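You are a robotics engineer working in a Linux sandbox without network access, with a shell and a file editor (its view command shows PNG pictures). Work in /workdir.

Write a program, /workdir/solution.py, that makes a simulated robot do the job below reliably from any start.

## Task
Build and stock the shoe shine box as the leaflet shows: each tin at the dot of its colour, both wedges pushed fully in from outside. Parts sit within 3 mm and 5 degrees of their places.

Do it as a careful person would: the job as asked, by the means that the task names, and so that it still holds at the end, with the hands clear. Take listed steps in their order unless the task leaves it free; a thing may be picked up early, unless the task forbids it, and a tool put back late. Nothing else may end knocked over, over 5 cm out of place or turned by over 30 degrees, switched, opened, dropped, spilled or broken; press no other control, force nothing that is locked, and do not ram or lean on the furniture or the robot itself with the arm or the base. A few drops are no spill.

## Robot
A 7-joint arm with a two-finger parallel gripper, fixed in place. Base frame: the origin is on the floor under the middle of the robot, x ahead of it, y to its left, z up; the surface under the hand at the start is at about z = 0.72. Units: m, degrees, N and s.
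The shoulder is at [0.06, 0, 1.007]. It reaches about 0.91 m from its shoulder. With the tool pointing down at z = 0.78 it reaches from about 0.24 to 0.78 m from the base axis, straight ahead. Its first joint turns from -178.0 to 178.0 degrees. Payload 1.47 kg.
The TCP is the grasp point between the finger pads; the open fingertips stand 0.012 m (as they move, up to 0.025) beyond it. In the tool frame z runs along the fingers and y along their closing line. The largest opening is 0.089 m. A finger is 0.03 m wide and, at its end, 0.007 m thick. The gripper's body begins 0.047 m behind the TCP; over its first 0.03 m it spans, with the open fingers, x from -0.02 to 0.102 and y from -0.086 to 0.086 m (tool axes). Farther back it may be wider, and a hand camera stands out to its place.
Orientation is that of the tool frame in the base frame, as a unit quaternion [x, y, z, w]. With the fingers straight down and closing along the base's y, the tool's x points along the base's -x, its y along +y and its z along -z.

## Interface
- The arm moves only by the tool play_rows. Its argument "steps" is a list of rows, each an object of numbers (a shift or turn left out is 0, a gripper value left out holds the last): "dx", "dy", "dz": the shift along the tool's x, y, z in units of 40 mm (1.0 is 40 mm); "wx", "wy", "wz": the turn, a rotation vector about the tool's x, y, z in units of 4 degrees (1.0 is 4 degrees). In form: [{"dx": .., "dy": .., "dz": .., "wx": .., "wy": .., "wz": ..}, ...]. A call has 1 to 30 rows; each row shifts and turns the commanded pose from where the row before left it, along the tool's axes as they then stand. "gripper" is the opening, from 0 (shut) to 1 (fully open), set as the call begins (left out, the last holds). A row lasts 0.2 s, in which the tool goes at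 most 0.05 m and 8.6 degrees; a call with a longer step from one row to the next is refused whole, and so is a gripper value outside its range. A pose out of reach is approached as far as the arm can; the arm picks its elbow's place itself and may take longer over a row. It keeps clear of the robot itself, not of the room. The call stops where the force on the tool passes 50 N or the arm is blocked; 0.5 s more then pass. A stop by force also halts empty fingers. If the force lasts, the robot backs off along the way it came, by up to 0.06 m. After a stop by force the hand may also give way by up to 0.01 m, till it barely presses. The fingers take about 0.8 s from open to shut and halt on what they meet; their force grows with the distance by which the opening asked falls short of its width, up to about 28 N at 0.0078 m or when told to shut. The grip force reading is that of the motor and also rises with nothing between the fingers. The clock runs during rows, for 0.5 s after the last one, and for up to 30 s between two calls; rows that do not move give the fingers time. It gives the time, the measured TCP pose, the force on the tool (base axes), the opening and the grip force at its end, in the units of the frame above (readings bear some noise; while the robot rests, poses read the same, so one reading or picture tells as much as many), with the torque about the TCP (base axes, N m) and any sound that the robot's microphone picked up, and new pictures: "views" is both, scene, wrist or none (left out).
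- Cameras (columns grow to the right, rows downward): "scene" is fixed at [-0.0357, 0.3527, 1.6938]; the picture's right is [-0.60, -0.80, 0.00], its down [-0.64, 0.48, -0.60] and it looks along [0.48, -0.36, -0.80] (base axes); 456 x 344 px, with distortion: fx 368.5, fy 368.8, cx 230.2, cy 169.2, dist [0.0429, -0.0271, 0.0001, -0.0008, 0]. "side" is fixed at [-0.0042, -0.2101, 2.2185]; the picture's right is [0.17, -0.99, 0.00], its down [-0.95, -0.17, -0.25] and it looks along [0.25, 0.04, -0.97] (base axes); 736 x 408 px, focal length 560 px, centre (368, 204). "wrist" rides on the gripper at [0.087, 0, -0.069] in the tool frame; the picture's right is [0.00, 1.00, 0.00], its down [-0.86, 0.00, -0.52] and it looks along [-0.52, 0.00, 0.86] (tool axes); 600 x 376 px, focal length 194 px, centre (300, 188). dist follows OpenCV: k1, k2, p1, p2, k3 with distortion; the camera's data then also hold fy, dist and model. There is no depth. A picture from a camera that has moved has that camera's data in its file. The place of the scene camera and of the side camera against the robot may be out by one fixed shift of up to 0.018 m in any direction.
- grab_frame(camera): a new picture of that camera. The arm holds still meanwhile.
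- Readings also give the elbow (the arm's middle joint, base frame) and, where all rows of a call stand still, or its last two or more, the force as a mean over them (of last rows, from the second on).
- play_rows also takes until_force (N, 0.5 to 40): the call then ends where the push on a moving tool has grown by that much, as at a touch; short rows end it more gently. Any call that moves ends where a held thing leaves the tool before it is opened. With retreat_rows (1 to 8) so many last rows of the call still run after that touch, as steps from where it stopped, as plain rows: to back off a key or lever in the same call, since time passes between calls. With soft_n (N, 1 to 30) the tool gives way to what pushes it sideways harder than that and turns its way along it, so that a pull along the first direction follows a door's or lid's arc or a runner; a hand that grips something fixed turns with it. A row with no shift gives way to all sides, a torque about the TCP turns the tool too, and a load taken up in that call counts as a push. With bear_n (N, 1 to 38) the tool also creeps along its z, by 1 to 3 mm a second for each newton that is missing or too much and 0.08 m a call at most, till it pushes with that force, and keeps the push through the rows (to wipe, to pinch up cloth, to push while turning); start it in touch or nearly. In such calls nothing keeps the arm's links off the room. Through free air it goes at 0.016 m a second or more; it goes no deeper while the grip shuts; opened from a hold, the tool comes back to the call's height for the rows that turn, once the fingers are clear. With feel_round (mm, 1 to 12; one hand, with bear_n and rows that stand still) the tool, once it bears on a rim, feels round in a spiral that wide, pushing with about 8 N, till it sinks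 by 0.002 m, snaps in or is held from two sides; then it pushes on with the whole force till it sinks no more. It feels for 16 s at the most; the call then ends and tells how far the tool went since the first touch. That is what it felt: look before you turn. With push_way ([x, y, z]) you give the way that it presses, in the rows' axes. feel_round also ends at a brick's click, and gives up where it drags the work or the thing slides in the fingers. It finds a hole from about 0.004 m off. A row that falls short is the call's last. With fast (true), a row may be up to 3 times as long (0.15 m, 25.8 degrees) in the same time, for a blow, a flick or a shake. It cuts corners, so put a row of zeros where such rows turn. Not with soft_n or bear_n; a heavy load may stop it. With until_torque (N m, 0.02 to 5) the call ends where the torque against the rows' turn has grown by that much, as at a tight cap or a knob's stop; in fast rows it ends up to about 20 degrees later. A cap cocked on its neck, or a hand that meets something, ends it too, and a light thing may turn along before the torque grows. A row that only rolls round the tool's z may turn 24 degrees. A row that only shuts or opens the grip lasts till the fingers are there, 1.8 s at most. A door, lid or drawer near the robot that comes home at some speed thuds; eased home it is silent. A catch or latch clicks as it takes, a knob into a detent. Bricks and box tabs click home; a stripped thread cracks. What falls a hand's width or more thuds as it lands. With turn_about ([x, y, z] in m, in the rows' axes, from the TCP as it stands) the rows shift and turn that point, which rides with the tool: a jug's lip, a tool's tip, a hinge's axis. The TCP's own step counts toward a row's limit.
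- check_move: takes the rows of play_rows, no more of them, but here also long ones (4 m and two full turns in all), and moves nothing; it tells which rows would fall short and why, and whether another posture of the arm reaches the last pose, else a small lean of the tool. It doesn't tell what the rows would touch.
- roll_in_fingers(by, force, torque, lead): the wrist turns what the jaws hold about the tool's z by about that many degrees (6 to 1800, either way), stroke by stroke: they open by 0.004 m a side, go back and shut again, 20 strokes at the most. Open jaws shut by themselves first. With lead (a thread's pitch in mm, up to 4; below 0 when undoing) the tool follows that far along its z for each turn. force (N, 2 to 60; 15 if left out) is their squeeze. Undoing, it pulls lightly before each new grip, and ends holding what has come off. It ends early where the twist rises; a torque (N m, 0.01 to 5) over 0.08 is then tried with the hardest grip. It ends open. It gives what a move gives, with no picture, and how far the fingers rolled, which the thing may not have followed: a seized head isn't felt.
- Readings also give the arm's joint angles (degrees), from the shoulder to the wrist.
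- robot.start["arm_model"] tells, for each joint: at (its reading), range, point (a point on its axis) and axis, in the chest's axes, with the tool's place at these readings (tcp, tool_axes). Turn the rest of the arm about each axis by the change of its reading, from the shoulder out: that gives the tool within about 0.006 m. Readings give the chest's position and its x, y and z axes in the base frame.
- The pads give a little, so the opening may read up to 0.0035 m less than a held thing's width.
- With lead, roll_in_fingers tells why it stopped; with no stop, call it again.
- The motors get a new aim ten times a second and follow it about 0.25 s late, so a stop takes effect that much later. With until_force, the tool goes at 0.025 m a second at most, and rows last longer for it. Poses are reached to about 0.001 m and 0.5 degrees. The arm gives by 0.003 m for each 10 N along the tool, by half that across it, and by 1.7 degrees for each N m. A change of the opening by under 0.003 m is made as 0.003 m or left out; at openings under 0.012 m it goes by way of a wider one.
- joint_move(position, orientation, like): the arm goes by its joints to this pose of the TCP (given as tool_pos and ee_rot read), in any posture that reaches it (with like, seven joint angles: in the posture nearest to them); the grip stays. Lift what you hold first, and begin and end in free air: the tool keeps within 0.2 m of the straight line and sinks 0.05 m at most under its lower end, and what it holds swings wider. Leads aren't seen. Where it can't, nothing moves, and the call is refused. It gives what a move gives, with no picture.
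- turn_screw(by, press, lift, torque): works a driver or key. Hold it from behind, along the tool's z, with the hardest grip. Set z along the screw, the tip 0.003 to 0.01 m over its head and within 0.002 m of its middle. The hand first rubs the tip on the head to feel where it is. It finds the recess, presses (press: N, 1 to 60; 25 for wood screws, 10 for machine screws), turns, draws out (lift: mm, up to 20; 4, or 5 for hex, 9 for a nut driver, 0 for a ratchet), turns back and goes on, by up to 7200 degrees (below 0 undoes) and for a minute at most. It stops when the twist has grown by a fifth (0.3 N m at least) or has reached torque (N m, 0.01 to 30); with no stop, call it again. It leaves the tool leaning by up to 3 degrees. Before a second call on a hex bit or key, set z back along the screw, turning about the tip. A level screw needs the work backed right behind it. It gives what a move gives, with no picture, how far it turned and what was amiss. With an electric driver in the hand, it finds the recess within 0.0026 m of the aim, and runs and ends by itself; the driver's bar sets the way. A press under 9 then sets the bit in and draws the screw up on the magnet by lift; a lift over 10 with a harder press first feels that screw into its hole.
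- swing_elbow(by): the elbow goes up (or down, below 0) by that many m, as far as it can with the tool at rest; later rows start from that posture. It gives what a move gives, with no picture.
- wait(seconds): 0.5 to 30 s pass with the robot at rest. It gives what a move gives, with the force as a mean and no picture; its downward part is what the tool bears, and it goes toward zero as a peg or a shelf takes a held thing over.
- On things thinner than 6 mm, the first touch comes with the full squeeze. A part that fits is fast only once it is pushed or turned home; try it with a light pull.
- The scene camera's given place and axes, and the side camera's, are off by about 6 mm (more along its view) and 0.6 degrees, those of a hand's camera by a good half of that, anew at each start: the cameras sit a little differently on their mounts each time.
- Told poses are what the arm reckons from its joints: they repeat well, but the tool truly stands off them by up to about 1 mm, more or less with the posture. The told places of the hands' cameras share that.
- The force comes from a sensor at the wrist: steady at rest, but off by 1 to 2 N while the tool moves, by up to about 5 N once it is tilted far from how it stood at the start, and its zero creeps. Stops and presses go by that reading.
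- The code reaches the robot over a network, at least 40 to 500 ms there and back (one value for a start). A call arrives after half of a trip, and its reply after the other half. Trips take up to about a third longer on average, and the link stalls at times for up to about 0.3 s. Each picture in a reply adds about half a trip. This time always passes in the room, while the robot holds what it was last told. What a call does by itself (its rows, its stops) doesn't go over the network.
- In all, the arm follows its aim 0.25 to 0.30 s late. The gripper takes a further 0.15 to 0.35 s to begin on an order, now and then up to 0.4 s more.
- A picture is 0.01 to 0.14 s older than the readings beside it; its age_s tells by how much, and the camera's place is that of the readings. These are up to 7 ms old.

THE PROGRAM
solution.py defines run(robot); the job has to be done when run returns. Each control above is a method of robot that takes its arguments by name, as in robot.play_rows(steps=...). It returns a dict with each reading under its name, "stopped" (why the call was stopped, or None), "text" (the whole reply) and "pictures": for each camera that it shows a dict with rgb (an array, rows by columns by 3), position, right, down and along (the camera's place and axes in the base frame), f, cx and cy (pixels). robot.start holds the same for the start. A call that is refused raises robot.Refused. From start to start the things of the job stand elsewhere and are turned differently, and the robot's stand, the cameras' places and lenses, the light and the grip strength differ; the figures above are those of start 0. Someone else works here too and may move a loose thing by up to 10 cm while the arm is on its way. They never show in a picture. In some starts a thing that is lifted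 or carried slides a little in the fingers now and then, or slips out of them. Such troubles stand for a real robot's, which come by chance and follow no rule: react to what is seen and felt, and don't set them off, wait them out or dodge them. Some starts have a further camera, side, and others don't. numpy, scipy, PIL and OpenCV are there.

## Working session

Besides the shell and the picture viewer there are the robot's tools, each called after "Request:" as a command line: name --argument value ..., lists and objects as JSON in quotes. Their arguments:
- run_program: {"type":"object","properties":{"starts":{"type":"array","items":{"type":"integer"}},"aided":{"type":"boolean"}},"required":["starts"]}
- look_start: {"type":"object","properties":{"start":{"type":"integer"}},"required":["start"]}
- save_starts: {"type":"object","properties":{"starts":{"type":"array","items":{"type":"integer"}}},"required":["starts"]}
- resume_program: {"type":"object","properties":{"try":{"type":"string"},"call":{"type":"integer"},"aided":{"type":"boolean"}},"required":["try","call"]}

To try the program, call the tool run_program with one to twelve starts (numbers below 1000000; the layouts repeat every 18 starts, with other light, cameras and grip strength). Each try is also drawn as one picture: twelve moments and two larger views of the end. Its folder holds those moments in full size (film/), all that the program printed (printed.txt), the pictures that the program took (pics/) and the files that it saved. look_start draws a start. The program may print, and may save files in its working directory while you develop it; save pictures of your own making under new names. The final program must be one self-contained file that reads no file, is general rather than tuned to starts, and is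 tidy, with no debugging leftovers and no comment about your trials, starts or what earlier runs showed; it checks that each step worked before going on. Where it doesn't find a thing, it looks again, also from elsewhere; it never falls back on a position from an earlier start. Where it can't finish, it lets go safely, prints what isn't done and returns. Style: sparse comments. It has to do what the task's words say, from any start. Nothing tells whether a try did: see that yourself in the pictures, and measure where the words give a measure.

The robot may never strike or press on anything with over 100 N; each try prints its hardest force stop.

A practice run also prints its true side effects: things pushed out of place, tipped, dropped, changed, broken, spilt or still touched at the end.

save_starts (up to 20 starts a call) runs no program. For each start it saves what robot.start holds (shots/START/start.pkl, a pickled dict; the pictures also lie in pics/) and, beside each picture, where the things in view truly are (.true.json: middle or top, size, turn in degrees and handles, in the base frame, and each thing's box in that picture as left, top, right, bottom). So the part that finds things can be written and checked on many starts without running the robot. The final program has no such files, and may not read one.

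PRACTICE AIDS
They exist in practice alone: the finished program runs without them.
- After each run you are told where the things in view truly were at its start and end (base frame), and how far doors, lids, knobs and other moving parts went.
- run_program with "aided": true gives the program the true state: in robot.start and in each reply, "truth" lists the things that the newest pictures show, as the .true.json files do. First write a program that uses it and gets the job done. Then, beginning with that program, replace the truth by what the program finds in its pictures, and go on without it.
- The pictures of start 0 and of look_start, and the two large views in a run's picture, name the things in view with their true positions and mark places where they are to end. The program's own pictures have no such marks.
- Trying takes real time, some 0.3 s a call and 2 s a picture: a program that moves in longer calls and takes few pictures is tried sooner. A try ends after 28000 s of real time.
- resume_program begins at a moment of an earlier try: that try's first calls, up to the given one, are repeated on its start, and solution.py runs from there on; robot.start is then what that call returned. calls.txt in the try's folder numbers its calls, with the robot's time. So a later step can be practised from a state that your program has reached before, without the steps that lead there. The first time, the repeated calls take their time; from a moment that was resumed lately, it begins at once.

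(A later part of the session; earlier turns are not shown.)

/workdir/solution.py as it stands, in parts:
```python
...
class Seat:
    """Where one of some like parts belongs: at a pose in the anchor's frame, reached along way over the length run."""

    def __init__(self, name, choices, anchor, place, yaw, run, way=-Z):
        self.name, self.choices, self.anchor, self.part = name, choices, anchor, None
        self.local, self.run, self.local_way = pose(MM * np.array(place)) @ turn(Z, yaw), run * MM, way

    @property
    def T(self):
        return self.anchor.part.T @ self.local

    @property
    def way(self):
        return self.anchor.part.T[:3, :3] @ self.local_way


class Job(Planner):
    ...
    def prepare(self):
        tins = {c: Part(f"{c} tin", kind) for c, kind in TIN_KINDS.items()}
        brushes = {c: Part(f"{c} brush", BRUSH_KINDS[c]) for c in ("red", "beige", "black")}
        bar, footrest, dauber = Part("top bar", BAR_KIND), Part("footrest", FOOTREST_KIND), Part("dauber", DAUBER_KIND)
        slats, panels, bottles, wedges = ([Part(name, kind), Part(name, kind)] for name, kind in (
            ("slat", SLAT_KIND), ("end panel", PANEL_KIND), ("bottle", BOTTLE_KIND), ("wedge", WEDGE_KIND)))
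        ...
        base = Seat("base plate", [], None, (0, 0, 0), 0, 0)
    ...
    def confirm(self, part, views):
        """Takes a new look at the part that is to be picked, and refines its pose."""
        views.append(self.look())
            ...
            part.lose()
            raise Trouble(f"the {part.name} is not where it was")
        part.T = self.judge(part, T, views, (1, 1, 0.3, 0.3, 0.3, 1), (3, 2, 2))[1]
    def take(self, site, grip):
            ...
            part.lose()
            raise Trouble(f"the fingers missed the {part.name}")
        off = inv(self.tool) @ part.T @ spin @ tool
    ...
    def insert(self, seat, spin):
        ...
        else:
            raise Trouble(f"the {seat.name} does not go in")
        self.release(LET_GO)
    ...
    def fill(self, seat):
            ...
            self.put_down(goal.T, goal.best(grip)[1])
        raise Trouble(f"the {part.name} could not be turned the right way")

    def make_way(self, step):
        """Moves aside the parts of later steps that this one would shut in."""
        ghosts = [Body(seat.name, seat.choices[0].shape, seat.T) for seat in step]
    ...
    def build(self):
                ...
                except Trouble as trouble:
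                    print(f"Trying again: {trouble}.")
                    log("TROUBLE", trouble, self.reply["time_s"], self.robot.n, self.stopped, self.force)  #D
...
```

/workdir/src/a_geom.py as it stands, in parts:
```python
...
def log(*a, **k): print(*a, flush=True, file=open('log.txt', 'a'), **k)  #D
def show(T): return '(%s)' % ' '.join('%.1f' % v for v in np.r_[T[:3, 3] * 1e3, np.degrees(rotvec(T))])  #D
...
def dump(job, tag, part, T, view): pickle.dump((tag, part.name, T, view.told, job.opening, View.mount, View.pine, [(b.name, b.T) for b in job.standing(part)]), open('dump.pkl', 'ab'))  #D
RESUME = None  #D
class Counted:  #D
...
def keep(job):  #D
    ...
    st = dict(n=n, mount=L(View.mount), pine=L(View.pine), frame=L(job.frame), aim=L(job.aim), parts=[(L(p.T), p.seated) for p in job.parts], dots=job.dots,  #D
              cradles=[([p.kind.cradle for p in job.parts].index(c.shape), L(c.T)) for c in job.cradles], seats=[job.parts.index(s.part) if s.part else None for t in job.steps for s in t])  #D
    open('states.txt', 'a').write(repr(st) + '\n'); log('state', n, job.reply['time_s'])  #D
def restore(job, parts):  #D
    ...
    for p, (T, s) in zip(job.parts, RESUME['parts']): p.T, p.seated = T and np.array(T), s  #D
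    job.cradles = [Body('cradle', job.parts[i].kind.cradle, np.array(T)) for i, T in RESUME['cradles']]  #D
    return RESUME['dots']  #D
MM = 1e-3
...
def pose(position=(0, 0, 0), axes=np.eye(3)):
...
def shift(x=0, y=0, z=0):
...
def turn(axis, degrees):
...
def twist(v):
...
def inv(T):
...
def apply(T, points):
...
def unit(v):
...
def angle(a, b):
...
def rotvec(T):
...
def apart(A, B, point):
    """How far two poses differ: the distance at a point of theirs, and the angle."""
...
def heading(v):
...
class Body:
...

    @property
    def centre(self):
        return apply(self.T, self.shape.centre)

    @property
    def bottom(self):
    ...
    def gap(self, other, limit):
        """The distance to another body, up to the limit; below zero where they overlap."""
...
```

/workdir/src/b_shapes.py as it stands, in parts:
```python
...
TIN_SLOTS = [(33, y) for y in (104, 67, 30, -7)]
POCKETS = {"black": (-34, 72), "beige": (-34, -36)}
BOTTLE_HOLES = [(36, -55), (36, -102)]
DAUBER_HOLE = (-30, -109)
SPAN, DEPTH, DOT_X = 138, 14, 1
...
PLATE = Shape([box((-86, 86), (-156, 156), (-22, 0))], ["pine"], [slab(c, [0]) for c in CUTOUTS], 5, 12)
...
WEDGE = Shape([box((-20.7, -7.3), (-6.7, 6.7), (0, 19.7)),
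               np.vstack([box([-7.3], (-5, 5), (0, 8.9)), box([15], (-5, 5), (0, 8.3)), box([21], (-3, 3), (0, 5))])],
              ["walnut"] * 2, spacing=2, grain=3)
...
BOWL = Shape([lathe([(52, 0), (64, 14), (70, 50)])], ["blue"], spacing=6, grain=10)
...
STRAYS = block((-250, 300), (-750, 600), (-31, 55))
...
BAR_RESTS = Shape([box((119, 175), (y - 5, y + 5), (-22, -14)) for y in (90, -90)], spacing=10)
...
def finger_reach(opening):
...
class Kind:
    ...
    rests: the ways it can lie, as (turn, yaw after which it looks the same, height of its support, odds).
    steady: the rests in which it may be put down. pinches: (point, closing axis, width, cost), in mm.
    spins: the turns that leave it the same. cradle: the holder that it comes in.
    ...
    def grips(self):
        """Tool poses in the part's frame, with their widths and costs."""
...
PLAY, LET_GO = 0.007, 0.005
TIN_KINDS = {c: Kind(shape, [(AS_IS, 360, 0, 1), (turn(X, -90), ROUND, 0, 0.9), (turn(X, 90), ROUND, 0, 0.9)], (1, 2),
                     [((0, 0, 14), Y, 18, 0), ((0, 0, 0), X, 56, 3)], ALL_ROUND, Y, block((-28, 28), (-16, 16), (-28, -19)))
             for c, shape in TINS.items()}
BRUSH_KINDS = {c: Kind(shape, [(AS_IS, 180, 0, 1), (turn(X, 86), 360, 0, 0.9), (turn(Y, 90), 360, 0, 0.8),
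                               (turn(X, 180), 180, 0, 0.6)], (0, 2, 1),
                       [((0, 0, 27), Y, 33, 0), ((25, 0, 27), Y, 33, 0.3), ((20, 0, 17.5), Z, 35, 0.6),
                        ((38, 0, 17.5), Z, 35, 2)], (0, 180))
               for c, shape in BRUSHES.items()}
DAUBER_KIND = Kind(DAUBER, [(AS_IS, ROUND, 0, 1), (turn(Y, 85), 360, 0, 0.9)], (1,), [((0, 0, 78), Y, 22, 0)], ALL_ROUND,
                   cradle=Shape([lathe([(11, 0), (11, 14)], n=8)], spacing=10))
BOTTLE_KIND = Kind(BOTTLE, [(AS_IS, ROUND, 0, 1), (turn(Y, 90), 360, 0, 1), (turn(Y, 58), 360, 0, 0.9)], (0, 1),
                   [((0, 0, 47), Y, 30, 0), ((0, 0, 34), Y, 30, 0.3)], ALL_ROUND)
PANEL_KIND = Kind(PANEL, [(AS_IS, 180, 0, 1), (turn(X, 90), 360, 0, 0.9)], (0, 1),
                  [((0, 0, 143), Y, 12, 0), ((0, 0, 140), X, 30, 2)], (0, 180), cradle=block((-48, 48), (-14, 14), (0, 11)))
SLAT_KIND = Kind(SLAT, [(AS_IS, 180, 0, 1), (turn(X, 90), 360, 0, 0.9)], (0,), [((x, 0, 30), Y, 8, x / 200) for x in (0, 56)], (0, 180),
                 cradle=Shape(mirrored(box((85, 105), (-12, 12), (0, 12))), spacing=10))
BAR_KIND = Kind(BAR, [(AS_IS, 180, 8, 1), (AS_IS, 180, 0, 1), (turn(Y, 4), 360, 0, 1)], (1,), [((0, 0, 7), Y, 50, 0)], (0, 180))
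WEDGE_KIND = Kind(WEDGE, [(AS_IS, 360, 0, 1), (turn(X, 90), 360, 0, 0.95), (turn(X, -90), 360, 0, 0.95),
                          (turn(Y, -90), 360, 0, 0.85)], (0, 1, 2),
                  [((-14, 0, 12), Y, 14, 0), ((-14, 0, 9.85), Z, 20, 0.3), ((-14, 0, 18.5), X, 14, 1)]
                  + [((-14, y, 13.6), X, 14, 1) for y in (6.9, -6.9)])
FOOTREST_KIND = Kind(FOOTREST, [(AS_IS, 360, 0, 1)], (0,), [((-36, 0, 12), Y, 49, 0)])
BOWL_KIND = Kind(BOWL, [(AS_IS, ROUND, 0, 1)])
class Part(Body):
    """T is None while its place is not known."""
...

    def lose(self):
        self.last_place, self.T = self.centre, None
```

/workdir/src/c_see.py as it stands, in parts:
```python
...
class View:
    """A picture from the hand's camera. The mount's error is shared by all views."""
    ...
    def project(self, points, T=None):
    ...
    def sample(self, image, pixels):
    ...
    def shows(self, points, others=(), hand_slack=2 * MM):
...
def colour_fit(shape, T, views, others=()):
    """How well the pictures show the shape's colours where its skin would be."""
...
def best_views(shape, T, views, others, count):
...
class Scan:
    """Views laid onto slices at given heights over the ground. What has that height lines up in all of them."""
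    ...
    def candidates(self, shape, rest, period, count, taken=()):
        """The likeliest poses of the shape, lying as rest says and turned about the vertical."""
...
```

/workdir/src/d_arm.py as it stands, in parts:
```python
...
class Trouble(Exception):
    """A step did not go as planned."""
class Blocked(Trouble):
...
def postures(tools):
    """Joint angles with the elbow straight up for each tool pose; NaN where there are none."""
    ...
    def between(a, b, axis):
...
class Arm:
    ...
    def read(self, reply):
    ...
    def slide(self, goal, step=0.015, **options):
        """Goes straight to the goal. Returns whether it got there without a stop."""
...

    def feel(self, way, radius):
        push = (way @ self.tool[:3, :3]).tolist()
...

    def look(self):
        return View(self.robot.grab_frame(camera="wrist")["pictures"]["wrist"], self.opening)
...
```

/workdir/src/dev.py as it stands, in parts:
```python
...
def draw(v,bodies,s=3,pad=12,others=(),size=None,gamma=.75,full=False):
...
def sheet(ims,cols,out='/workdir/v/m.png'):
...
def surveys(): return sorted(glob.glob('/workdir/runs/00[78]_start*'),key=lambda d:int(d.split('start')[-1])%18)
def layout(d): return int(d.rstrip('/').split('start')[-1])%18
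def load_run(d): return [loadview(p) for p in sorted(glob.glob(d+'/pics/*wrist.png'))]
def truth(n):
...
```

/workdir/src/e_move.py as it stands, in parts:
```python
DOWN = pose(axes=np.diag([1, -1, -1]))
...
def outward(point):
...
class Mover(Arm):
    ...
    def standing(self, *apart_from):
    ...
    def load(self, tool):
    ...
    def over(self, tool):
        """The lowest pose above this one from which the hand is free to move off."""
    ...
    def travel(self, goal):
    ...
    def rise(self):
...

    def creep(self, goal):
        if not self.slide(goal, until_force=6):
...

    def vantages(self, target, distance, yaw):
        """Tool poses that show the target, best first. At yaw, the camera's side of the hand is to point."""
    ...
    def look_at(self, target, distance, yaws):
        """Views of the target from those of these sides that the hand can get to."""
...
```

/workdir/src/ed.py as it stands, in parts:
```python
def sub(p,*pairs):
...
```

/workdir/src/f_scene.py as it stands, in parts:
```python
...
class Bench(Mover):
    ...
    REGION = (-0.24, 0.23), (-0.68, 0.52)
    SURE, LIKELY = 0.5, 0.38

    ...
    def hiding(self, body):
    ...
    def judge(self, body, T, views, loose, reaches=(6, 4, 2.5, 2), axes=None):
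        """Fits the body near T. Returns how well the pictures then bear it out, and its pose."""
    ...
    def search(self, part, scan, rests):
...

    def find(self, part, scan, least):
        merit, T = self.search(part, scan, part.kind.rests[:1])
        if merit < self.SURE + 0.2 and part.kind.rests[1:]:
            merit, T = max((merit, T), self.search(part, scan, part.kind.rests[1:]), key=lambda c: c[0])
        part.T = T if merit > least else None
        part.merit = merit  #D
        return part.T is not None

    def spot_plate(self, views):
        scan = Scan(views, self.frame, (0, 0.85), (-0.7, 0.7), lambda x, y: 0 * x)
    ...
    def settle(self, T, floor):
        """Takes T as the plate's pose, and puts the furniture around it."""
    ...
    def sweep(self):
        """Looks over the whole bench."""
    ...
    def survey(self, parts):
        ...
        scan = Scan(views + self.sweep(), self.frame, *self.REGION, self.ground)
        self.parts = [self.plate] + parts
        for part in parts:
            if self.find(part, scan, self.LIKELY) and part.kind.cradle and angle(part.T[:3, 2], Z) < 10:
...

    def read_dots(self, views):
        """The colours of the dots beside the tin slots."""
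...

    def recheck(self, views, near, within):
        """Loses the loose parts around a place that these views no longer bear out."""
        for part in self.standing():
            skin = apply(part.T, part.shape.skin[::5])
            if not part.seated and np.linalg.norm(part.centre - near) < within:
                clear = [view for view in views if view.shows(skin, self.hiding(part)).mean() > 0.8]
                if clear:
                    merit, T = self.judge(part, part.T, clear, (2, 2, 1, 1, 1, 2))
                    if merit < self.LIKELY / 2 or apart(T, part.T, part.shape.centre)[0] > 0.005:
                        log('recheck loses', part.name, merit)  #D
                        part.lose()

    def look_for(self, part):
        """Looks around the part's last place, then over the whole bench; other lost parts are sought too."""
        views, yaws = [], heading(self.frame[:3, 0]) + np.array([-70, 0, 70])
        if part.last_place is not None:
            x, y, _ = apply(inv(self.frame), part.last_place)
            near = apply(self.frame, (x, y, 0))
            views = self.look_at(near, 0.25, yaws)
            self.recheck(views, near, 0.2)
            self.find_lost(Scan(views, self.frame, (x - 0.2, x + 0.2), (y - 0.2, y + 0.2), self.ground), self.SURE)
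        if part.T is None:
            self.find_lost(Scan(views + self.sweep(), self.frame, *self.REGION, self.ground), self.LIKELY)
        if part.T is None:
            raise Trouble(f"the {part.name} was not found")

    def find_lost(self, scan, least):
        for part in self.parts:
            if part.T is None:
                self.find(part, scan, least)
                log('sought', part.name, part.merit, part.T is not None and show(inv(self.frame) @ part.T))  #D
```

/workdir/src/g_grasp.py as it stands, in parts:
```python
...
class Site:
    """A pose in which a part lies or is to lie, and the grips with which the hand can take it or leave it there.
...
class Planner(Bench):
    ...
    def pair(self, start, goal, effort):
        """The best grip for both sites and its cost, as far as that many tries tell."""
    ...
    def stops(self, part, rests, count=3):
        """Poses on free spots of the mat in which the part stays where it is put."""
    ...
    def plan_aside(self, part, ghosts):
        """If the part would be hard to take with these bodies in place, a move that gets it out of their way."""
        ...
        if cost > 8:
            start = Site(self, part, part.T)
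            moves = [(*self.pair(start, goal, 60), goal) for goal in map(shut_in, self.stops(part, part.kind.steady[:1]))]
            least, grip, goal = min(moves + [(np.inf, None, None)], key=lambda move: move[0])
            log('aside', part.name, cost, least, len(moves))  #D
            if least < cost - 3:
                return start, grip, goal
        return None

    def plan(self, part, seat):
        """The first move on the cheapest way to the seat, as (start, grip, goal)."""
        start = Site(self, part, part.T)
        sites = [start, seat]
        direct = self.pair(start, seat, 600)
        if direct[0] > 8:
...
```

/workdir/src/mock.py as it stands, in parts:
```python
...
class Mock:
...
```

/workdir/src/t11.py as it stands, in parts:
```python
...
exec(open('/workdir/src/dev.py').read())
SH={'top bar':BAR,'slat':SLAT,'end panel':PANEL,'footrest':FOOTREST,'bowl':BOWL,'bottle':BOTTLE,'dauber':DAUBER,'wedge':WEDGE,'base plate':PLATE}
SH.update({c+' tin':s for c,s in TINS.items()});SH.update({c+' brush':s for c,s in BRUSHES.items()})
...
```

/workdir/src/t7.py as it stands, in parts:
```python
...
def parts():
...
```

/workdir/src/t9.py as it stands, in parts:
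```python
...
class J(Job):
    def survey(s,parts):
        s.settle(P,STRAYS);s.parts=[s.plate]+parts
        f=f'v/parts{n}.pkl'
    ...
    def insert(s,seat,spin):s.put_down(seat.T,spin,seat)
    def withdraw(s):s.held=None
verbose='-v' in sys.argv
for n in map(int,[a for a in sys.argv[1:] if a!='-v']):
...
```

```bash
cd /workdir; cat > /tmp/e2.py <<'EOF'
exec(open('/workdir/src/ed.py').read())
between('f_scene.py','    def find(self, part, scan, least):','    def spot_plate(','''    def find(self, part, scan, least):
        merit, T = self.search(part, scan, part.kind.rests[:1])
        if merit < self.SURE + 0.2 and part.kind.rests[1:]:
            merit, T = max((merit, T), self.search(part, scan, part.kind.rests[1:]), key=lambda c: c[0])
        part.T, part.merit = T, merit
        if T is not None and merit < least:
            part.lose()

''')
between('f_scene.py','        self.parts = [self.plate] + parts\n','    def read_dots(','''        self.parts, self.cradles = [self.plate] + parts, [Body("cradle", BAR_RESTS, self.frame)]
        for part in parts:
            self.find(part, scan, self.LIKELY)
        log('found', np.array([p.merit for p in parts]), dots)  #D
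        if all(part.T is not None for part in parts if part.kind is PANEL_KIND):
            self.settle(self.plate.T, STRAYS)
        for part in parts:
            if part.T is not None and (part.merit < self.SURE or (part.kind in BRUSH_KINDS.values() and not part.upright)):
                part.lose()
                self.look_for(part)
        self.regain()
        self.cradles += [Body("cradle", p.kind.cradle, p.T) for p in self.standing() if p.kind.cradle and p.upright]
        return dots

''')
between('f_scene.py','    def recheck(',None,'''    def recheck(self, views, near, within):
        """Loses the loose parts around a place that these views no longer bear out."""
        for part in self.standing():
            skin = apply(part.T, part.shape.skin[::5])
            if not part.seated and np.linalg.norm(part.centre - near) < within:
                clear = [view for view in views if view.shows(skin, self.hiding(part)).mean() > 0.8]
                if clear:
                    merit, T = self.judge(part, part.T, clear, (2, 2, 1, 1, 1, 2))
                    if merit < 0.3: log('  recheck', part.name, round(merit, 2), show(inv(part.T) @ T))  #D
                    if merit < self.GONE or (merit > self.LIKELY and apart(T, part.T, part.shape.centre)[0] > 0.005):
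                        log('recheck loses', part.name, merit)  #D
                        part.lose()

    def look_for(self, part):
        """Looks around the part's last place, then over the whole bench; other lost parts are sought too."""
        views, yaws = [], heading(self.frame[:3, 0]) + np.array([-70, 0, 70])
        if part.last_place is not None:
            x, y, _ = apply(inv(self.frame), part.last_place)
            near = apply(self.frame, (x, y, 0))
            views = self.look_at(near, 0.25, yaws)
            self.recheck(views, near, 0.2)
            self.find_lost(Scan(views, self.frame, (x - 0.2, x + 0.2), (y - 0.2, y + 0.2), self.ground), self.SURE)
        if part.T is None:
            views += self.sweep()
            self.find_lost(Scan(views, self.frame, *self.REGION, self.ground), self.LIKELY)
        part.last_place = None

    def find_lost(self, scan, least):
        for part in self.parts:
            if part.T is None:
                last_place = part.last_place
                self.find(part, scan, least)
                part.last_place = last_place
                log('sought', part.name, round(part.merit, 2), part.T is not None and show(inv(self.frame) @ part.T))  #D

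    def regain(self):
        """Looks for whatever has gone from its place, so that the hand does not run into it."""
        for part in self.parts:
            if part.T is None and part.last_place is not None:
                self.look_for(part)
''')
sub('f_scene.py','SURE, LIKELY = 0.5, 0.38','SURE, LIKELY, GONE = 0.5, 0.38, 0.12')
sub('b_shapes.py','''    def lose(self):''','''    @property
    def upright(self):
        return angle(self.T[:3, 2], Z) < 20

    def lose(self):''')
between('g_grasp.py','            start = Site(self, part, part.T)\n            moves','    def plan(self','''            start = Site(self, part, part.T)
            beside = [pose(d * self.frame[:3, 0]) @ part.T for d in (0.013, 0.02)] if part.kind is BAR_KIND else []
            for places in (beside, self.stops(part, part.kind.steady[:1])):
                moves = [(*self.pair(start, goal, 60), goal) for goal in map(shut_in, places)]
                least, grip, goal = min(moves + [(np.inf, None, None)], key=lambda move: move[0])
                log('aside', part.name, cost, least, len(moves))  #D
                if least < 8:
                    break
            if least < cost - 3:
                return start, grip, goal
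        return None

''')
sub('a_geom.py',"""cradles=[([p.kind.cradle for p in job.parts].index(c.shape), L(c.T)) for c in job.cradles]""","""cradles=[([p.kind.cradle for p in job.parts].index(c.shape), L(c.T)) for c in job.cradles[1:]]""",
"""job.cradles = [Body('cradle', job.parts[i].kind.cradle""","""job.cradles = [Body('cradle', BAR_RESTS, job.frame)] + [Body('cradle', job.parts[i].kind.cradle""")
sub('t9.py',"s.settle(P,STRAYS);","s.settle(P,STRAYS);s.cradles=[Body('cradle',BAR_RESTS,s.frame)];","    def withdraw(s):s.held=None","    def withdraw(s):s.held=None\n    def review(s,*a):pass")
EOF
python /tmp/e2.py; cat > src/h_job.py <<'EOF'


# ---------------------------------------------------------------- the job

class Seat:
    """Where one of some like parts belongs: at a pose in the anchor's frame, reached along way over the length run.

    push is the force with which it is pressed home.
    """

    def __init__(self, choices, anchor, place, yaw, run, push, way=-Z):
        self.name, self.choices, self.anchor, self.part = choices[0].name, choices, anchor, None
        self.local, self.run, self.push, self.local_way = pose(MM * np.array(place)) @ turn(Z, yaw), run * MM, push, way

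    @property
    def T(self):
        return self.anchor.part.T @ self.local

    @property
    def way(self):
        return self.anchor.part.T[:3, :3] @ self.local_way

    @property
    def sideways(self):
        return not self.local_way[2]

    def holds(self, T):
        distance, degrees = apart(T, self.T, self.part.shape.centre)
        return distance < 0.0026 and degrees < 4.5


def spiral(count, along, across):
    """Offsets that fill an ellipse from its middle outward."""
    return [pose(np.sqrt(k) * (np.cos(2.4 * k) * along + np.sin(2.4 * k) * across)) for k in range(count)]


class Job(Planner):
    HOVER = 0.008

    def __init__(self, robot):
        super().__init__(robot)
        self.steps, self.origin = [], None

    def prepare(self):
        tins = {c: Part(f"{c} tin", kind) for c, kind in TIN_KINDS.items()}
        brushes = {c: Part(f"{c} brush", BRUSH_KINDS[c]) for c in ("red", "beige", "black")}
        bar, footrest, dauber = Part("top bar", BAR_KIND), Part("footrest", FOOTREST_KIND), Part("dauber", DAUBER_KIND)
        slats, panels, bottles, wedges = ([Part(name, kind), Part(name, kind)] for name, kind in (
            ("slat", SLAT_KIND), ("end panel", PANEL_KIND), ("bottle", BOTTLE_KIND), ("wedge", WEDGE_KIND)))
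        dots = self.survey([bar, *slats, *panels, footrest, Part("bowl", BOWL_KIND), *brushes.values(), *bottles,
                            *list(tins.values())[::-1], dauber, *wedges])
        base = Seat([self.plate], None, (0, 0, 0), 0, 0, 0)
        base.part = self.plate
        ends = [Seat(panels, base, (0, y, -DEPTH), yaw, DEPTH, 12) for y, yaw in ((SPAN, 0), (-SPAN, 180))]
        top = Seat([bar], base, (0, 0, 118.6 - DEPTH), 90, 37, 8)
        self.steps = [
            [Seat([tins[c]], base, (x, y, 28 - DEPTH), 0, DEPTH, 10) for c, (x, y) in zip(dots, TIN_SLOTS)],
            [Seat([brushes[c]], base, (x, y, -DEPTH), 90, DEPTH, 5) for c, (x, y) in POCKETS.items()]
            + [Seat(bottles, base, (x, y, -DEPTH), 0, DEPTH, 12) for x, y in BOTTLE_HOLES]
            + [Seat([dauber], base, (*DAUBER_HOLE, -DEPTH), 0, DEPTH, 6)],
            ends,
            [Seat(slats, base, (x, 0, 36 - DEPTH), 90, 34, 8) for x in (72, -72)],
            [top],
            [Seat(wedges, end, (0, -1.3, 131), -90, 31, 6, -Y) for end in ends],
            [Seat([footrest], top, (0, 0, 12), 180, 10, 8)]]
        self.dots = dots  #D
        for s, i in zip(sum(self.steps, []), RESUME['seats'] if RESUME else []): s.part = i and self.parts[i]  #D

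    def confirm(self, part, views):
        """Takes a new look at the part that is to be picked, and refines its pose."""
        views.append(self.look())
        merit, T = self.judge(part, part.T, views[-1:], (3, 3, 0.5, 1, 1, 3))
        log('  confirm', round(merit, 2), show(inv(part.T) @ T))  #D
        if merit < 0.17 or apart(T, part.T, part.shape.centre)[0] > 0.004:
            part.lose()
            raise Trouble(f"the {part.name} is not where it was")
        part.T = self.judge(part, T, views, (1, 1, 0.3, 0.3, 0.3, 1), (3, 2, 2))[1]

    def take(self, site, grip):
        part, spin, views = site.part, site.best(grip)[1], []
        tool, width = (values[grip] for values in part.kind.grips[:2])
        back = spin @ tool @ shift(z=-site.BACK)
        log('take', part.name, 'grip', show(tool), 'tilt', round(angle((part.T @ spin @ tool)[:3, 2], -Z)), 't', self.reply['time_s'])  #D
        self.grip(width + PLAY)
        self.travel(self.over(part.T @ back))
        self.confirm(part, views)
        known = self.standing()
        self.recheck(views, part.centre, 0.18)
        if self.standing() != known:
            raise Trouble(f"something near the {part.name} has moved")
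        self.creep(part.T @ back)
        self.confirm(part, views)
        self.creep(part.T @ spin @ tool, 0.0025)
        self.grip(0)
        if abs(self.opening - width) > 0.004:
            log('  gripped', self.opening, self.force)  #D
            self.grip(width + PLAY)
            self.slide(part.T @ back)
            part.lose()
            raise Trouble(f"the fingers missed the {part.name}")
        off = inv(self.tool) @ part.T @ spin @ tool
        self.held, self.width, self.origin = part, width, (part.T, spin)
        self.hold = twist(np.r_[off[:3, 3] * (1, 0, 1), rotvec(off) * (0, 1, 0)]) @ inv(tool)
        if not self.slide(shift(z=0.015) @ self.aim, 0.005, until_force=15):
            self.release(PLAY)
            part.lose()
            raise Trouble(f"the {part.name} is caught")
        self.rise()

    def gauge(self, view, doubt=1):
        """Looks whether the held part has slid out along the fingers or turned in them, and how it sits now."""
        part, tool = self.held, view.hand.T
        loose = (0.5 * doubt, 0.3, 0.7, 0.15, 0.5 * doubt ** 2, 0.15)
        fits = [self.judge(part, tool @ shift(z=slid) @ self.hold, [view], loose, (3 * doubt, 3, 2), tool[:3, :3])
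                for slid in (0, 0.003, 0.006, 0.009, 0.012)]
        merit, T = max(fits, key=lambda c: c[0])
        log('  gauge', np.array([f[0] for f in fits]), show(inv(tool) @ (T if merit > fits[0][0] + 0.1 else fits[0][1]) @ inv(self.hold)), 'SLID' * int(merit > fits[0][0] + 0.1))  #D
        dump(self, 'gauge', part, tool @ self.hold, view)  #D
        self.hold = inv(tool) @ (T if merit > fits[0][0] + 0.1 else fits[0][1])

    def locate(self, anchor, views, doubt=1):
        """Refines the pose of a part that others go onto. A panel may lean."""
        lean = 0.5 if anchor.kind is PANEL_KIND else 0.05
        loose = doubt * np.array((0.7, 0.7, 0.3, lean, 0.05, 0.15))
        merit, T = self.judge(anchor, anchor.T, views, loose, (4 * doubt, 4, 2.5, 2))
        log('  anchor', round(merit, 2), show(inv(anchor.T) @ T))  #D
        if merit > self.LIKELY:
            anchor.T = T

    def sight(self, seat, doubt=1):
        view = self.look()
        self.gauge(view, doubt)
        self.locate(seat.anchor.part, [view], doubt)

    def release(self, play):
        part = self.held
        part.T, self.held = self.tool @ self.hold, None
        self.grip(self.width + play)
        self.slide(self.aim @ shift(z=-Site.BACK), 0.01)
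        self.rise()

    def put_down(self, T, spin):
        part = self.held
        self.travel(self.over(T @ spin @ inv(self.hold)))
        self.gauge(self.look())
        tool = T @ spin @ inv(self.hold)
        self.slide(shift(z=0.015) @ tool, until_force=6)
        self.slide(shift(z=-0.008) @ tool, 0.002, until_force=3)
        log('  put down', show(inv(T @ spin) @ self.tool @ self.hold))  #D
        self.release(PLAY)
        merit, part.T = self.judge(part, T, [self.look()], (5, 5, 1, 4, 4, 6), (10, 6, 4, 2.5, 2))
        log('  lies', round(merit, 2), show(inv(T) @ part.T))  #D
        if merit < self.SURE:
            part.lose()

    def short_of(self, tool, way):
        return (tool - self.tool)[:3, 3] @ way

    def press(self, seat, home):
        """Lowers the held part into its seat. While it lands on the rim, it is tried again a little aside.

        A part that has slid unseen reaches the bottom up to 7 mm early.
        """
        across = unit(home[:3, 1] * (1, 1, 0))
        for aside in spiral(20, 0.85 * MM * np.cross(across, Z), 0.45 * MM * across):
            above, below = (shift(z=z) @ aside @ home for z in (seat.run + self.HOVER, -0.008))
            self.slide(above)
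            self.slide(below, 0.0015, until_force=4)
            log('  peck', 1e3 * (self.tool - home)[:3, 3], '' if self.stopped else 'free', end='')  #D
            if self.stopped and self.short_of(home, -Z) < seat.run - 0.0016:
                self.slide(below, 0.001, until_force=seat.push)
                log(' push', 1e3 * (self.tool - home)[:3, 3], end='')  #D
            log('')  #D
            if self.short_of(home, -Z) < 0.007:
                return True
            self.slide(shift(z=above[2, 3] - self.aim[2, 3]) @ self.aim, 0.006)
        return False

    def shove(self, seat, home, past):
        """Pushes a wedge up to its head. That makes the panel sway, so the hand then eases back with it."""
        self.slide(pose(past * seat.way) @ home, 0.0015, until_force=seat.push)
        log('  shove', 1e3 * (self.tool - home)[:3, 3] @ seat.T[:3, :3], self.stopped is not None, self.force @ seat.T[:3, :3])  #D
        return self.short_of(home, seat.way) < 0.002 and self.slide(home, 0.0006)

    def drive(self, seat, home):
        """Feels for the top bar with the held wedge, and slides it along that into the panel."""
        outside = pose(-seat.run * seat.way)
        if not self.slide(shift(z=-0.008) @ outside @ home, 0.001, until_force=3):
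            log('  touch', 1e3 * (self.tool - home)[2, 3])  #D
            home = shift(z=self.tool[2, 3] - home[2, 3] + 0.0005) @ home
        for aside in (0, 1.5, -1.5):
            beside = pose(aside * MM * np.cross(seat.way, Z)) @ home
            self.slide(outside @ beside, 0.004)
            if self.shove(seat, beside, 0.003):
                return True
            self.slide(outside @ beside, 0.002)
        self.slide(shift(z=self.HOVER) @ self.aim)
        return False

    def insert(self, seat, spin):
        def home():
            return seat.T @ spin @ inv(self.hold)

        def hover():
            return pose(self.HOVER * Z - seat.run * seat.way) @ home()

        part = self.held
        self.travel(self.over(hover()))
        self.sight(seat)
        self.slide(shift(z=self.aim[2, 3] - hover()[2, 3]) @ hover())
        self.creep(hover(), 0.007)
        for doubt in (1, 3):
            self.sight(seat, doubt)
            if (self.drive if seat.sideways else self.press)(seat, home()):
                self.release(LET_GO)
                part.T, part.seated, seat.part = seat.T, True, part
                return self.review([seat])
        raise Trouble(f"the {seat.name} does not go in")

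    def nudge(self, seat, past):
        """Pushes a wedge that stands out with the shut fingertips."""
        homes = [seat.T @ shift(WEDGE.bounds[0, 0] - 0.0155, 0, 0.005 + finger_reach(0)) @ turn(Z, yaw) @ DOWN for yaw in (0, 180)]
        home = homes[np.argmin(np.nan_to_num(np.abs(postures(homes)[:, 6]), nan=np.inf))]
        outside = pose(-seat.run * seat.way) @ home
        self.grip(0)
        self.travel(self.over(outside))
        self.creep(outside)
        self.shove(seat, home, past)
        self.slide(pose(-0.01 * seat.way) @ self.aim, 0.002)
        self.rise()

    def find_at(self, seat, views):
        """The pose that the views show for the part in a seat, and how well."""
        part = seat.part
        if seat.sideways:
            self.locate(seat.anchor.part, views)
        kept = self.judge(part, seat.T, views, (0.7, 0.7, 0.7, 0.5, 0.5, 0.5), (3, 2.5, 2))
        best = max((self.judge(part, pose(-out * seat.way) @ seat.T, views, (2, 2, 2, 3, 3, 3), (5, 3, 2))
                    for out in np.arange(0, seat.run, 0.004)), key=lambda c: c[0])
        log('  review', part.name, len(views), round(kept[0], 2), show(inv(seat.T) @ kept[1]), round(best[0], 2), show(inv(seat.T) @ best[1]))  #D
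        dump(self, 'seated', part, seat.T, views[-1])  #D
        return best if best[0] > kept[0] + 0.12 else kept

    def inspect(self, seat, views):
        merit, T = self.find_at(seat, views)
        if merit < self.SURE or not seat.holds(T):
            views += self.look_at(apply(seat.T, seat.part.shape.centre), 0.2, heading(self.frame[:3, 0]) + np.array([-60, 60]))
            merit, T = self.find_at(seat, views)
        return merit, T

    def review(self, seats):
        """Checks by sight that the parts sit in these seats. Those that don't count as loose again."""
        views = [self.look()]
        for seat in seats:
            part, (merit, T) = seat.part, self.inspect(seat, views)
            for past in (0.003, 0.006, 0.012) if seat.sideways else ():
                if merit > self.LIKELY and (seat.T - T)[:3, 3] @ seat.way > 0.0012:
                    self.nudge(seat, past)
                    views = [self.look()]
                    merit, T = self.inspect(seat, views)
            if merit < 0.27 or not seat.holds(T):
                part.T, part.seated, seat.part = T, False, None
                if merit < self.SURE:
                    part.lose()
                raise Trouble(f"the {seat.name} does not sit in its place")

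    def fill(self, seat):
        loose = [part for part in seat.choices if not part.seated]
        part = min(loose, key=lambda p: np.inf if p.T is None else np.linalg.norm(p.centre - seat.T[:3, 3]))
        for _ in range(6):
            if part.T is None:
                self.look_for(part)
            if part.T is None:
                raise Trouble(f"the {part.name} was not found")
            site = Site(self, part, seat.T, seat.way, seat.run + 0.004, LET_GO)
            start, grip, goal = self.plan(part, site)
            self.take(start, grip)
            if goal is site:
                return self.insert(seat, site.best(grip)[1])
            self.put_down(goal.T, goal.best(grip)[1])
        raise Trouble(f"the {part.name} could not be turned the right way")

    def make_way(self, step):
        """Moves aside the parts of later steps that this one would shut in."""
        ghosts = [Body(seat.name, seat.choices[0].shape, seat.T) for seat in step]
        later = self.steps[self.steps.index(step) + 1:]
        for part in self.standing():
            near = part.T is not None and any(part.gap(ghost, 0.1) < 0.1 for ghost in ghosts)
            if near and not part.seated and any(part in seat.choices for seats in later for seat in seats):
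                move = self.plan_aside(part, ghosts)
                if move:
                    start, grip, goal = move
                    self.take(start, grip)
                    self.put_down(goal.T, goal.best(grip)[1])
                    self.regain()

    def withdraw(self):
        """Lifts the hand clear, and puts what it holds back."""
        try:
            self.slide(shift(z=0.01) @ self.aim, 0.005)
            self.rise()
            if self.held:
                self.put_down(*self.origin)
        except Trouble:
            if self.held:
                self.slide(shift(z=-0.25) @ self.aim, 0.004, until_force=3)
                part = self.held
                self.release(PLAY)
                part.lose()

    def complete(self, step):
        seats, failures = list(step), 0
        while True:
            pending = [seat for seat in seats if seat.part is None]
            try:
                keep(self)  #D
                self.regain()
                if not pending:
                    return self.look_over(step)
                if len(pending) == len(step):
                    self.make_way(step)
                self.fill(pending[0])
            except Trouble as trouble:
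                log("TROUBLE", trouble, self.reply["time_s"], self.robot.n, self.stopped, self.force)  #D
                self.withdraw()
                failures += 1
                if failures > 5 + len(step):
                    raise
                print(f"Trying again: {trouble}.")
                if isinstance(trouble, Blocked):
                    seats.sort(key=lambda seat: seat is pending[0])

    def look_over(self, step):
        if len(step) > 1:
            self.look_at(np.mean([seat.part.centre for seat in step], axis=0), 0.25, [heading(self.frame[:3, 0])])
            self.review(step)

    def build(self):
        for step in self.steps:
            if all(seat.part for seat in step): continue  #D
            self.complete(step)
        self.complete(self.steps[-2])


def run(robot):
    robot = Counted(robot)  #D
    job = Job(robot)
    try:
        job.prepare()
        job.build()
        print("The box is built and stocked.")
    except (Trouble, robot.Refused) as trouble:
        missing = [seat.name for step in job.steps for seat in step if seat.part is None]
        print(f"Stopped: {trouble}. Not fitted: {', '.join(missing) or 'nothing' if job.steps else 'everything'}.")
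    log('time', job.reply['time_s'], 'cpu', round(time.process_time()))  #D
EOF
cat > /tmp/e3.py <<'EOF'
exec(open('/workdir/src/ed.py').read())
between('e_move.py','    def creep(','    def vantages(','''    def creep(self, goal, slack=0.0):
        if not self.slide(goal, until_force=6) and np.linalg.norm((goal - self.tool)[:3, 3]) > slack:
            raise Trouble("the hand met something on its way")

''')
between('d_arm.py','    def feel(','    def look(','')
sub('t9.py',"def review(s,*a):pass","def review(s,*a):pass\n    def look_over(s,*a):pass")
EOF
python /tmp/e3.py; rm v/parts15.pkl v/parts12.pkl; export OMP_NUM_THREADS=1 OPENBLAS_NUM_THREADS=1; (python src/t9.py 0 15 16 > /tmp/a.txt 2>&1 &  python src/t9.py 10 12 > /tmp/b.txt 2>&1; wait); cut -c1-900 /tmp/a.txt /tmp/b.txt
```

```text
0 19 s 232 calls: top bar tilt 0 c0.2 g0.3 -> 0 STOP; footrest tilt 30 c1.4 g2.2 -> 30
found [('top bar', 0.27, -1), ('slat', 0.81, 0), ('slat', 0.8, 1), ('end pan', 0.71, 1), ('end pan', 0.68, 1), ('footres', 0.87, 0), ('bowl', 0.73, 0), ('red bru', 0.67, 0), ('beige b', 0.73, 1), ('black b', 0.79, 1), ('bottle', 0.75, 1), ('bottle', 0.79, 1), ('blue ti', 0.7, 0), ('red tin', 0.6, 1), ('brown t', 0.77, 1), ('black t', 0.62, 1), ('dauber', 0.57, 1), ('wedge', 0.8, 1), ('wedge', 0.77, 1)] ('black', 'brown', 'red', 'blue')
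Trying again: the black tin was not found.
Trying again: the black tin was not found.
Trying again: the black tin was not found.
Trying again: the black tin was not found.
Trying again: the black tin was not found.
Trying again: the black tin was not found.
Trying again: the black tin was not found.
Trying again: the black tin was not found.
Trying again: the black tin was not found.
STOPPED the black tin was not found
15 296 s 255 calls: 
16 44 s 288 calls: black brush tilt 46 c2.4 g1.2 -> 45 STOP; black brush tilt 45 c1.7 g1.3 -> 45; bottle tilt 16 c0.7 g1.0 -> 15 STOP; bottle tilt 45 c2.4 g1.2 -> 45; bottle tilt 0 c0.2 g0.9 -> 0 STOP; bottle tilt 45 c1.8 g1.2 -> 45; top bar tilt 1 c0.2 g0.3 -> 1 STOP; wedge tilt 0 c2.1 g1.3 -> 0; wedge tilt 2 c0.3 g2.0 -> 0 STOP
Trying again: no grip gets the beige brush to its place.
Trying again: no grip gets the beige brush to its place.
Trying again: no grip gets the beige brush to its place.
Trying again: no grip gets the beige brush to its place.
Trying again: no grip gets the beige brush to its place.
Trying again: no grip gets the beige brush to its place.
Trying again: no grip gets the beige brush to its place.
Trying again: no grip gets the beige brush to its place.
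Trying again: no grip gets the beige brush to its place.
Trying again: no grip gets the beige brush to its place.
STOPPED no grip gets the beige brush to its place
10 20 s 109 calls: 
found [('top bar', 0.76, 1), ('slat', 0.82, 0), ('slat', 0.81, 1), ('end pan', 0.73, 1), ('end pan', 0.68, 1), ('footres', 0.9, 0), ('bowl', 0.75, 0), ('red bru', 0.66, 0), ('beige b', 0.84, 1), ('black b', 0.77, 0), ('bottle', 0.79, 1), ('bottle', 0.35, -1), ('blue ti', 0.71, 1), ('red tin', 0.62, 1), ('brown t', 0.73, 1), ('black t', 0.65, 1), ('dauber', 0.56, 1), ('wedge', 0.8, 1), ('wedge', 0.79, 1)] ('black', 'brown', 'red', 'blue')
Trying again: the beige brush was not found.
Trying again: the beige brush was not found.
Trying again: the beige brush was not found.
Trying again: the beige brush was not found.
Trying again: the beige brush was not found.
Trying again: the beige brush was not found.
Trying again: the beige brush was not found.
Trying again: the beige brush was not found.
Trying again: the beige brush was not found.
Trying again: the beige brush was not found.
STOPPED the beige brush was not found
12 331 s 337 calls: black brush tilt 26 c1.0 g1.6 -> 30
```

```bash
cd /workdir; export OMP_NUM_THREADS=1 OPENBLAS_NUM_THREADS=1; cat > src/t14.py <<'EOF'
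exec(open('/workdir/src/mock.py').read())
C=pickle.load(open('v/cal.pkl','rb'));D={layout(d):d for d in surveys()}
ims=[]
for n,kind,idx in ((15,BAR_KIND,0),(12,BOTTLE_KIND,11)):
    V=load_run(D[n])[3:];P,View.mount=C[n]
    View.pine=np.median(np.vstack([v.sample(v.linear,v.project(apply(P,PLATE.skin[PLATE.normal[:,2]>.9]))[None])[0] for v in V[:4]]),0)
    j=Job(Mock(n));j.settle(P,STRAYS);p=Part('x',kind);Ts=pickle.load(open(f'v/parts{n}.pkl','rb'))
    j.parts=[j.plate,p]
    if n==12:
        o=Part('o',kind);o.T=Ts[10];j.parts.append(o)
    tr=[x for x in truth(n) if ('bar' if n==15 else 'bottle') in x['name']];print([(apply(inv(j.frame),x['centre']),x['yaw'],x['tilt']) for x in tr])
    sc=Scan(V,j.frame,*j.REGION,j.ground)
    for rest,period,odds in kind.rests:
        for s,T in sc.candidates(p.shape,rest,period,4,j.standing(p)[1:]):
            m,T2=j.judge(p,T,V,(6,6,4,5,5,6));print(round(s,2),apply(inv(j.frame)@T,p.shape.centre),round(heading(T[:3,0])),'->',round(m,2),apply(inv(j.frame)@T2,p.shape.centre),round(angle(T2[:3,2],Z)),round(colour_fit(p.shape,T2,best_views(p.shape,T2,V,[],4)),2))
        print()
    m,T=j.search(p,sc,kind.rests[1:]);b=Body('',p.shape,T);print(m)
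    for v in best_views(p.shape,T,V,[],2):ims.append(draw(v,[b],size=(600,330),pad=30))
sheet(ims,2)
EOF
python src/t14.py
```

```text
[(array([ 0.186,  0.015, -0.008]), 154.0, 5)]
0.41 [-0.04   0.01   0.019] 139 -> 0.19 [-0.041  0.011  0.017] 7 0.69
0.4 [-0.03  -0.013  0.019] 131 -> 0.19 [-0.031 -0.012  0.016] 2 0.69
0.4 [-0.025  0.01   0.019] 134 -> 0.15 [-0.026  0.011  0.016] 5 0.69
0.39 [-0.057 -0.025  0.019] 129 -> 0.16 [-0.055 -0.024  0.021] 3 0.64

0.48 [-0.027  0.01   0.011] 136 -> 0.18 [-0.027  0.01   0.009] 22 0.67
0.43 [-0.03  -0.015  0.011] 131 -> 0.2 [-0.029 -0.012  0.007] 3 0.72
0.4 [0.008 0.01  0.011] 129 -> 0.17 [0.007 0.01  0.011] 7 0.66
0.4 [-0.07  -0.04   0.011] 136 -> 0.21 [-0.073 -0.039  0.007] 3 0.52

0.41 [-0.025 -0.013  0.022] -51 -> 0.17 [-0.025 -0.011  0.021] 5 0.69
0.4 [ 0.03   0.465 -0.007] 47 -> 0.26 [ 0.027  0.464 -0.007] 14 0.6
0.4 [ 0.048  0.465 -0.007] 47 -> 0.27 [ 0.044  0.463 -0.007] 15 0.6
0.39 [-0.022  0.002  0.022] 131 -> 0.16 [-0.024  0.001  0.016] 3 0.7

0.26924932635380183
[(array([-0.053, -0.49 , -0.014]), 64.0, 86), (array([ 0.052, -0.491, -0.016]), 24.0, 90)]
0.25 [ 0.063 -0.468  0.009] 45 -> 0.02 [ 0.059 -0.469  0.009] 6 0.03
0.24 [ 0.058 -0.48   0.008] 45 -> 0.09 [ 0.056 -0.48   0.005] 5 0.17
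0.18 [0.153 0.48  0.008] 45 -> 0.0 [0.149 0.477 0.008] 1 0.03
0.17 [-0.022  0.485  0.008] 45 -> 0.01 [-0.022  0.484  0.007] 1 0.04

0.75 [ 0.05  -0.49  -0.016] -69 -> 0.59 [ 0.052 -0.491 -0.017] 90 0.54
0.6 [ 0.058 -0.475 -0.016] 111 -> 0.04 [ 0.058 -0.475 -0.018] 84 0.04
0.3 [ 0.128  0.5   -0.016] -135 -> 0.02 [ 0.127  0.506 -0.013] 90 0.04
0.27 [-0.08   0.5   -0.016] -116 -> 0.02 [-0.081  0.503 -0.013] 90 0.05

0.58 [ 0.058 -0.473  0.002] 113 -> 0.05 [ 0.058 -0.475 -0.005] 65 0.05
0.5 [ 0.048 -0.49   0.002] -72 -> 0.37 [ 0.048 -0.492 -0.004] 67 0.35
0.27 [0.13  0.49  0.002] 25 -> 0.02 [ 0.129  0.498 -0.001] 57 0.06
0.27 [-0.042  0.475  0.002] -4 -> 0.01 [-0.039  0.473 -0.002] 56 0.04

0.5911101933511378
```

View /workdir/v/m.png

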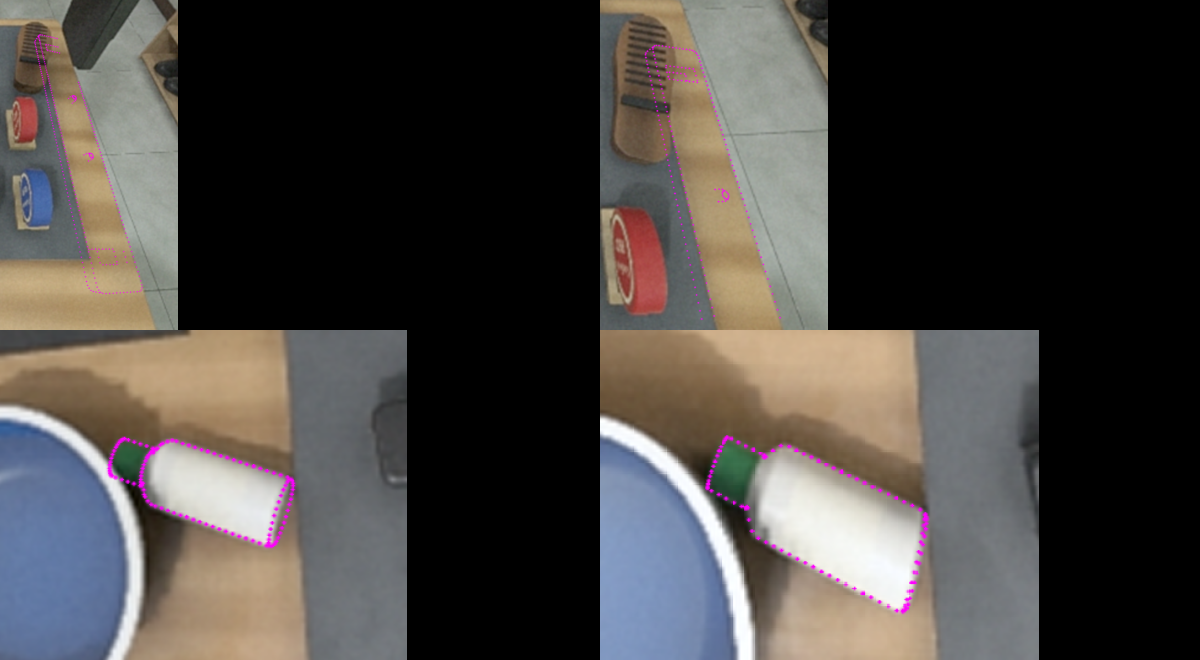

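```bash
cd /workdir; export OMP_NUM_THREADS=1 OPENBLAS_NUM_THREADS=1; cat > src/t14.py <<'EOF'
exec(open('/workdir/src/mock.py').read())
C=pickle.load(open('v/cal.pkl','rb'));D={layout(d):d for d in surveys()}
ims=[]
for n in (15,12,10,5):
    V=load_run(D[n])[3:];P,View.mount=C[n]
    View.pine=np.median(np.vstack([v.sample(v.linear,v.project(apply(P,PLATE.skin[PLATE.normal[:,2]>.9]))[None])[0] for v in V[:4]]),0)
    j=Job(Mock(n));j.settle(P,STRAYS);Ts=pickle.load(open(f'v/parts{n}.pkl','rb'))
    if n==15:
        p=Part('x',BAR_KIND);j.parts=[j.plate,p]
        sc=Scan(V,j.frame,(-.24,.28),j.REGION[1],j.ground)
        for rest,period,odds in BAR_KIND.rests:
            for s,T in sc.candidates(p.shape,rest,period,5,[j.plate]):
                m,T2=j.judge(p,T,V,(6,6,4,5,5,6));print(round(s,2),apply(inv(j.frame)@T,p.shape.centre),round(heading(T[:3,0])),'->',round(m,2),apply(inv(j.frame)@T2,p.shape.centre),round(angle(T2[:3,2],Z)))
            print()
    else:
        b=Body('',BOWL,Ts[6]);print([x for x in truth(n) if 'bowl' in x['name']],b.centre,angle(b.T[:3,2],Z))
        vs=[v for v in V if v.shows(apply(b.T,BOWL.corners)).mean()>.9]
        vs=sorted(vs,key=lambda v:-np.linalg.norm((v.eye-b.centre)[:2]))
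        for v in vs[:1]+vs[len(vs)//2:][:1]:ims.append(draw(v,[b],s=5,size=(400,330),pad=10))
sheet(ims,3)
EOF
python src/t14.py
```

```text
0.5 [ 0.183  0.017 -0.008] 153 -> 0.72 [ 0.186  0.015 -0.008] 5
0.37 [ 0.043  0.467 -0.011] 45 -> 0.27 [ 0.043  0.464 -0.008] 14
0.36 [ 0.03   0.467 -0.011] 45 -> 0.26 [ 0.03   0.464 -0.009] 14
0.35 [ 0.085  0.465 -0.01 ] 47 -> 0.27 [ 0.084  0.465 -0.011] 14
0.35 [-0.022  0.467 -0.011] 45 -> 0.21 [-0.026  0.466 -0.009] 9

0.54 [ 0.188  0.015 -0.017] 153 -> 0.72 [ 0.186  0.015 -0.008] 5
0.34 [ 0.033  0.47  -0.02 ] 47 -> 0.32 [ 0.028  0.474 -0.027] 10
0.34 [ 0.013  0.47  -0.02 ] 47 -> 0.19 [ 0.01   0.474 -0.024] 2
0.32 [ 0.17   0.042 -0.012] 155 -> 0.19 [ 0.174  0.047 -0.015] 7
0.32 [-0.027  0.472 -0.02 ] 45 -> 0.31 [-0.035  0.474 -0.027] 11

0.59 [ 0.188  0.015 -0.006] -25 -> 0.72 [ 0.186  0.015 -0.008] 5
0.4 [ 0.03   0.465 -0.007] 47 -> 0.26 [ 0.027  0.464 -0.007] 14
0.4 [ 0.048  0.465 -0.007] 47 -> 0.27 [ 0.044  0.463 -0.007] 15
0.38 [ 0.175  0.047 -0.002] -27 -> 0.41 [ 0.175  0.047 -0.005] 5
0.37 [ 0.07   0.465 -0.007] 47 -> 0.26 [ 0.066  0.466 -0.011] 14

[] [0.929 0.017 0.747] 0.5548652260800867
[] [ 0.898 -0.025  0.742] 1.2523854502050709
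[] [ 0.519 -0.747  0.745] 0.39897071263502915
```

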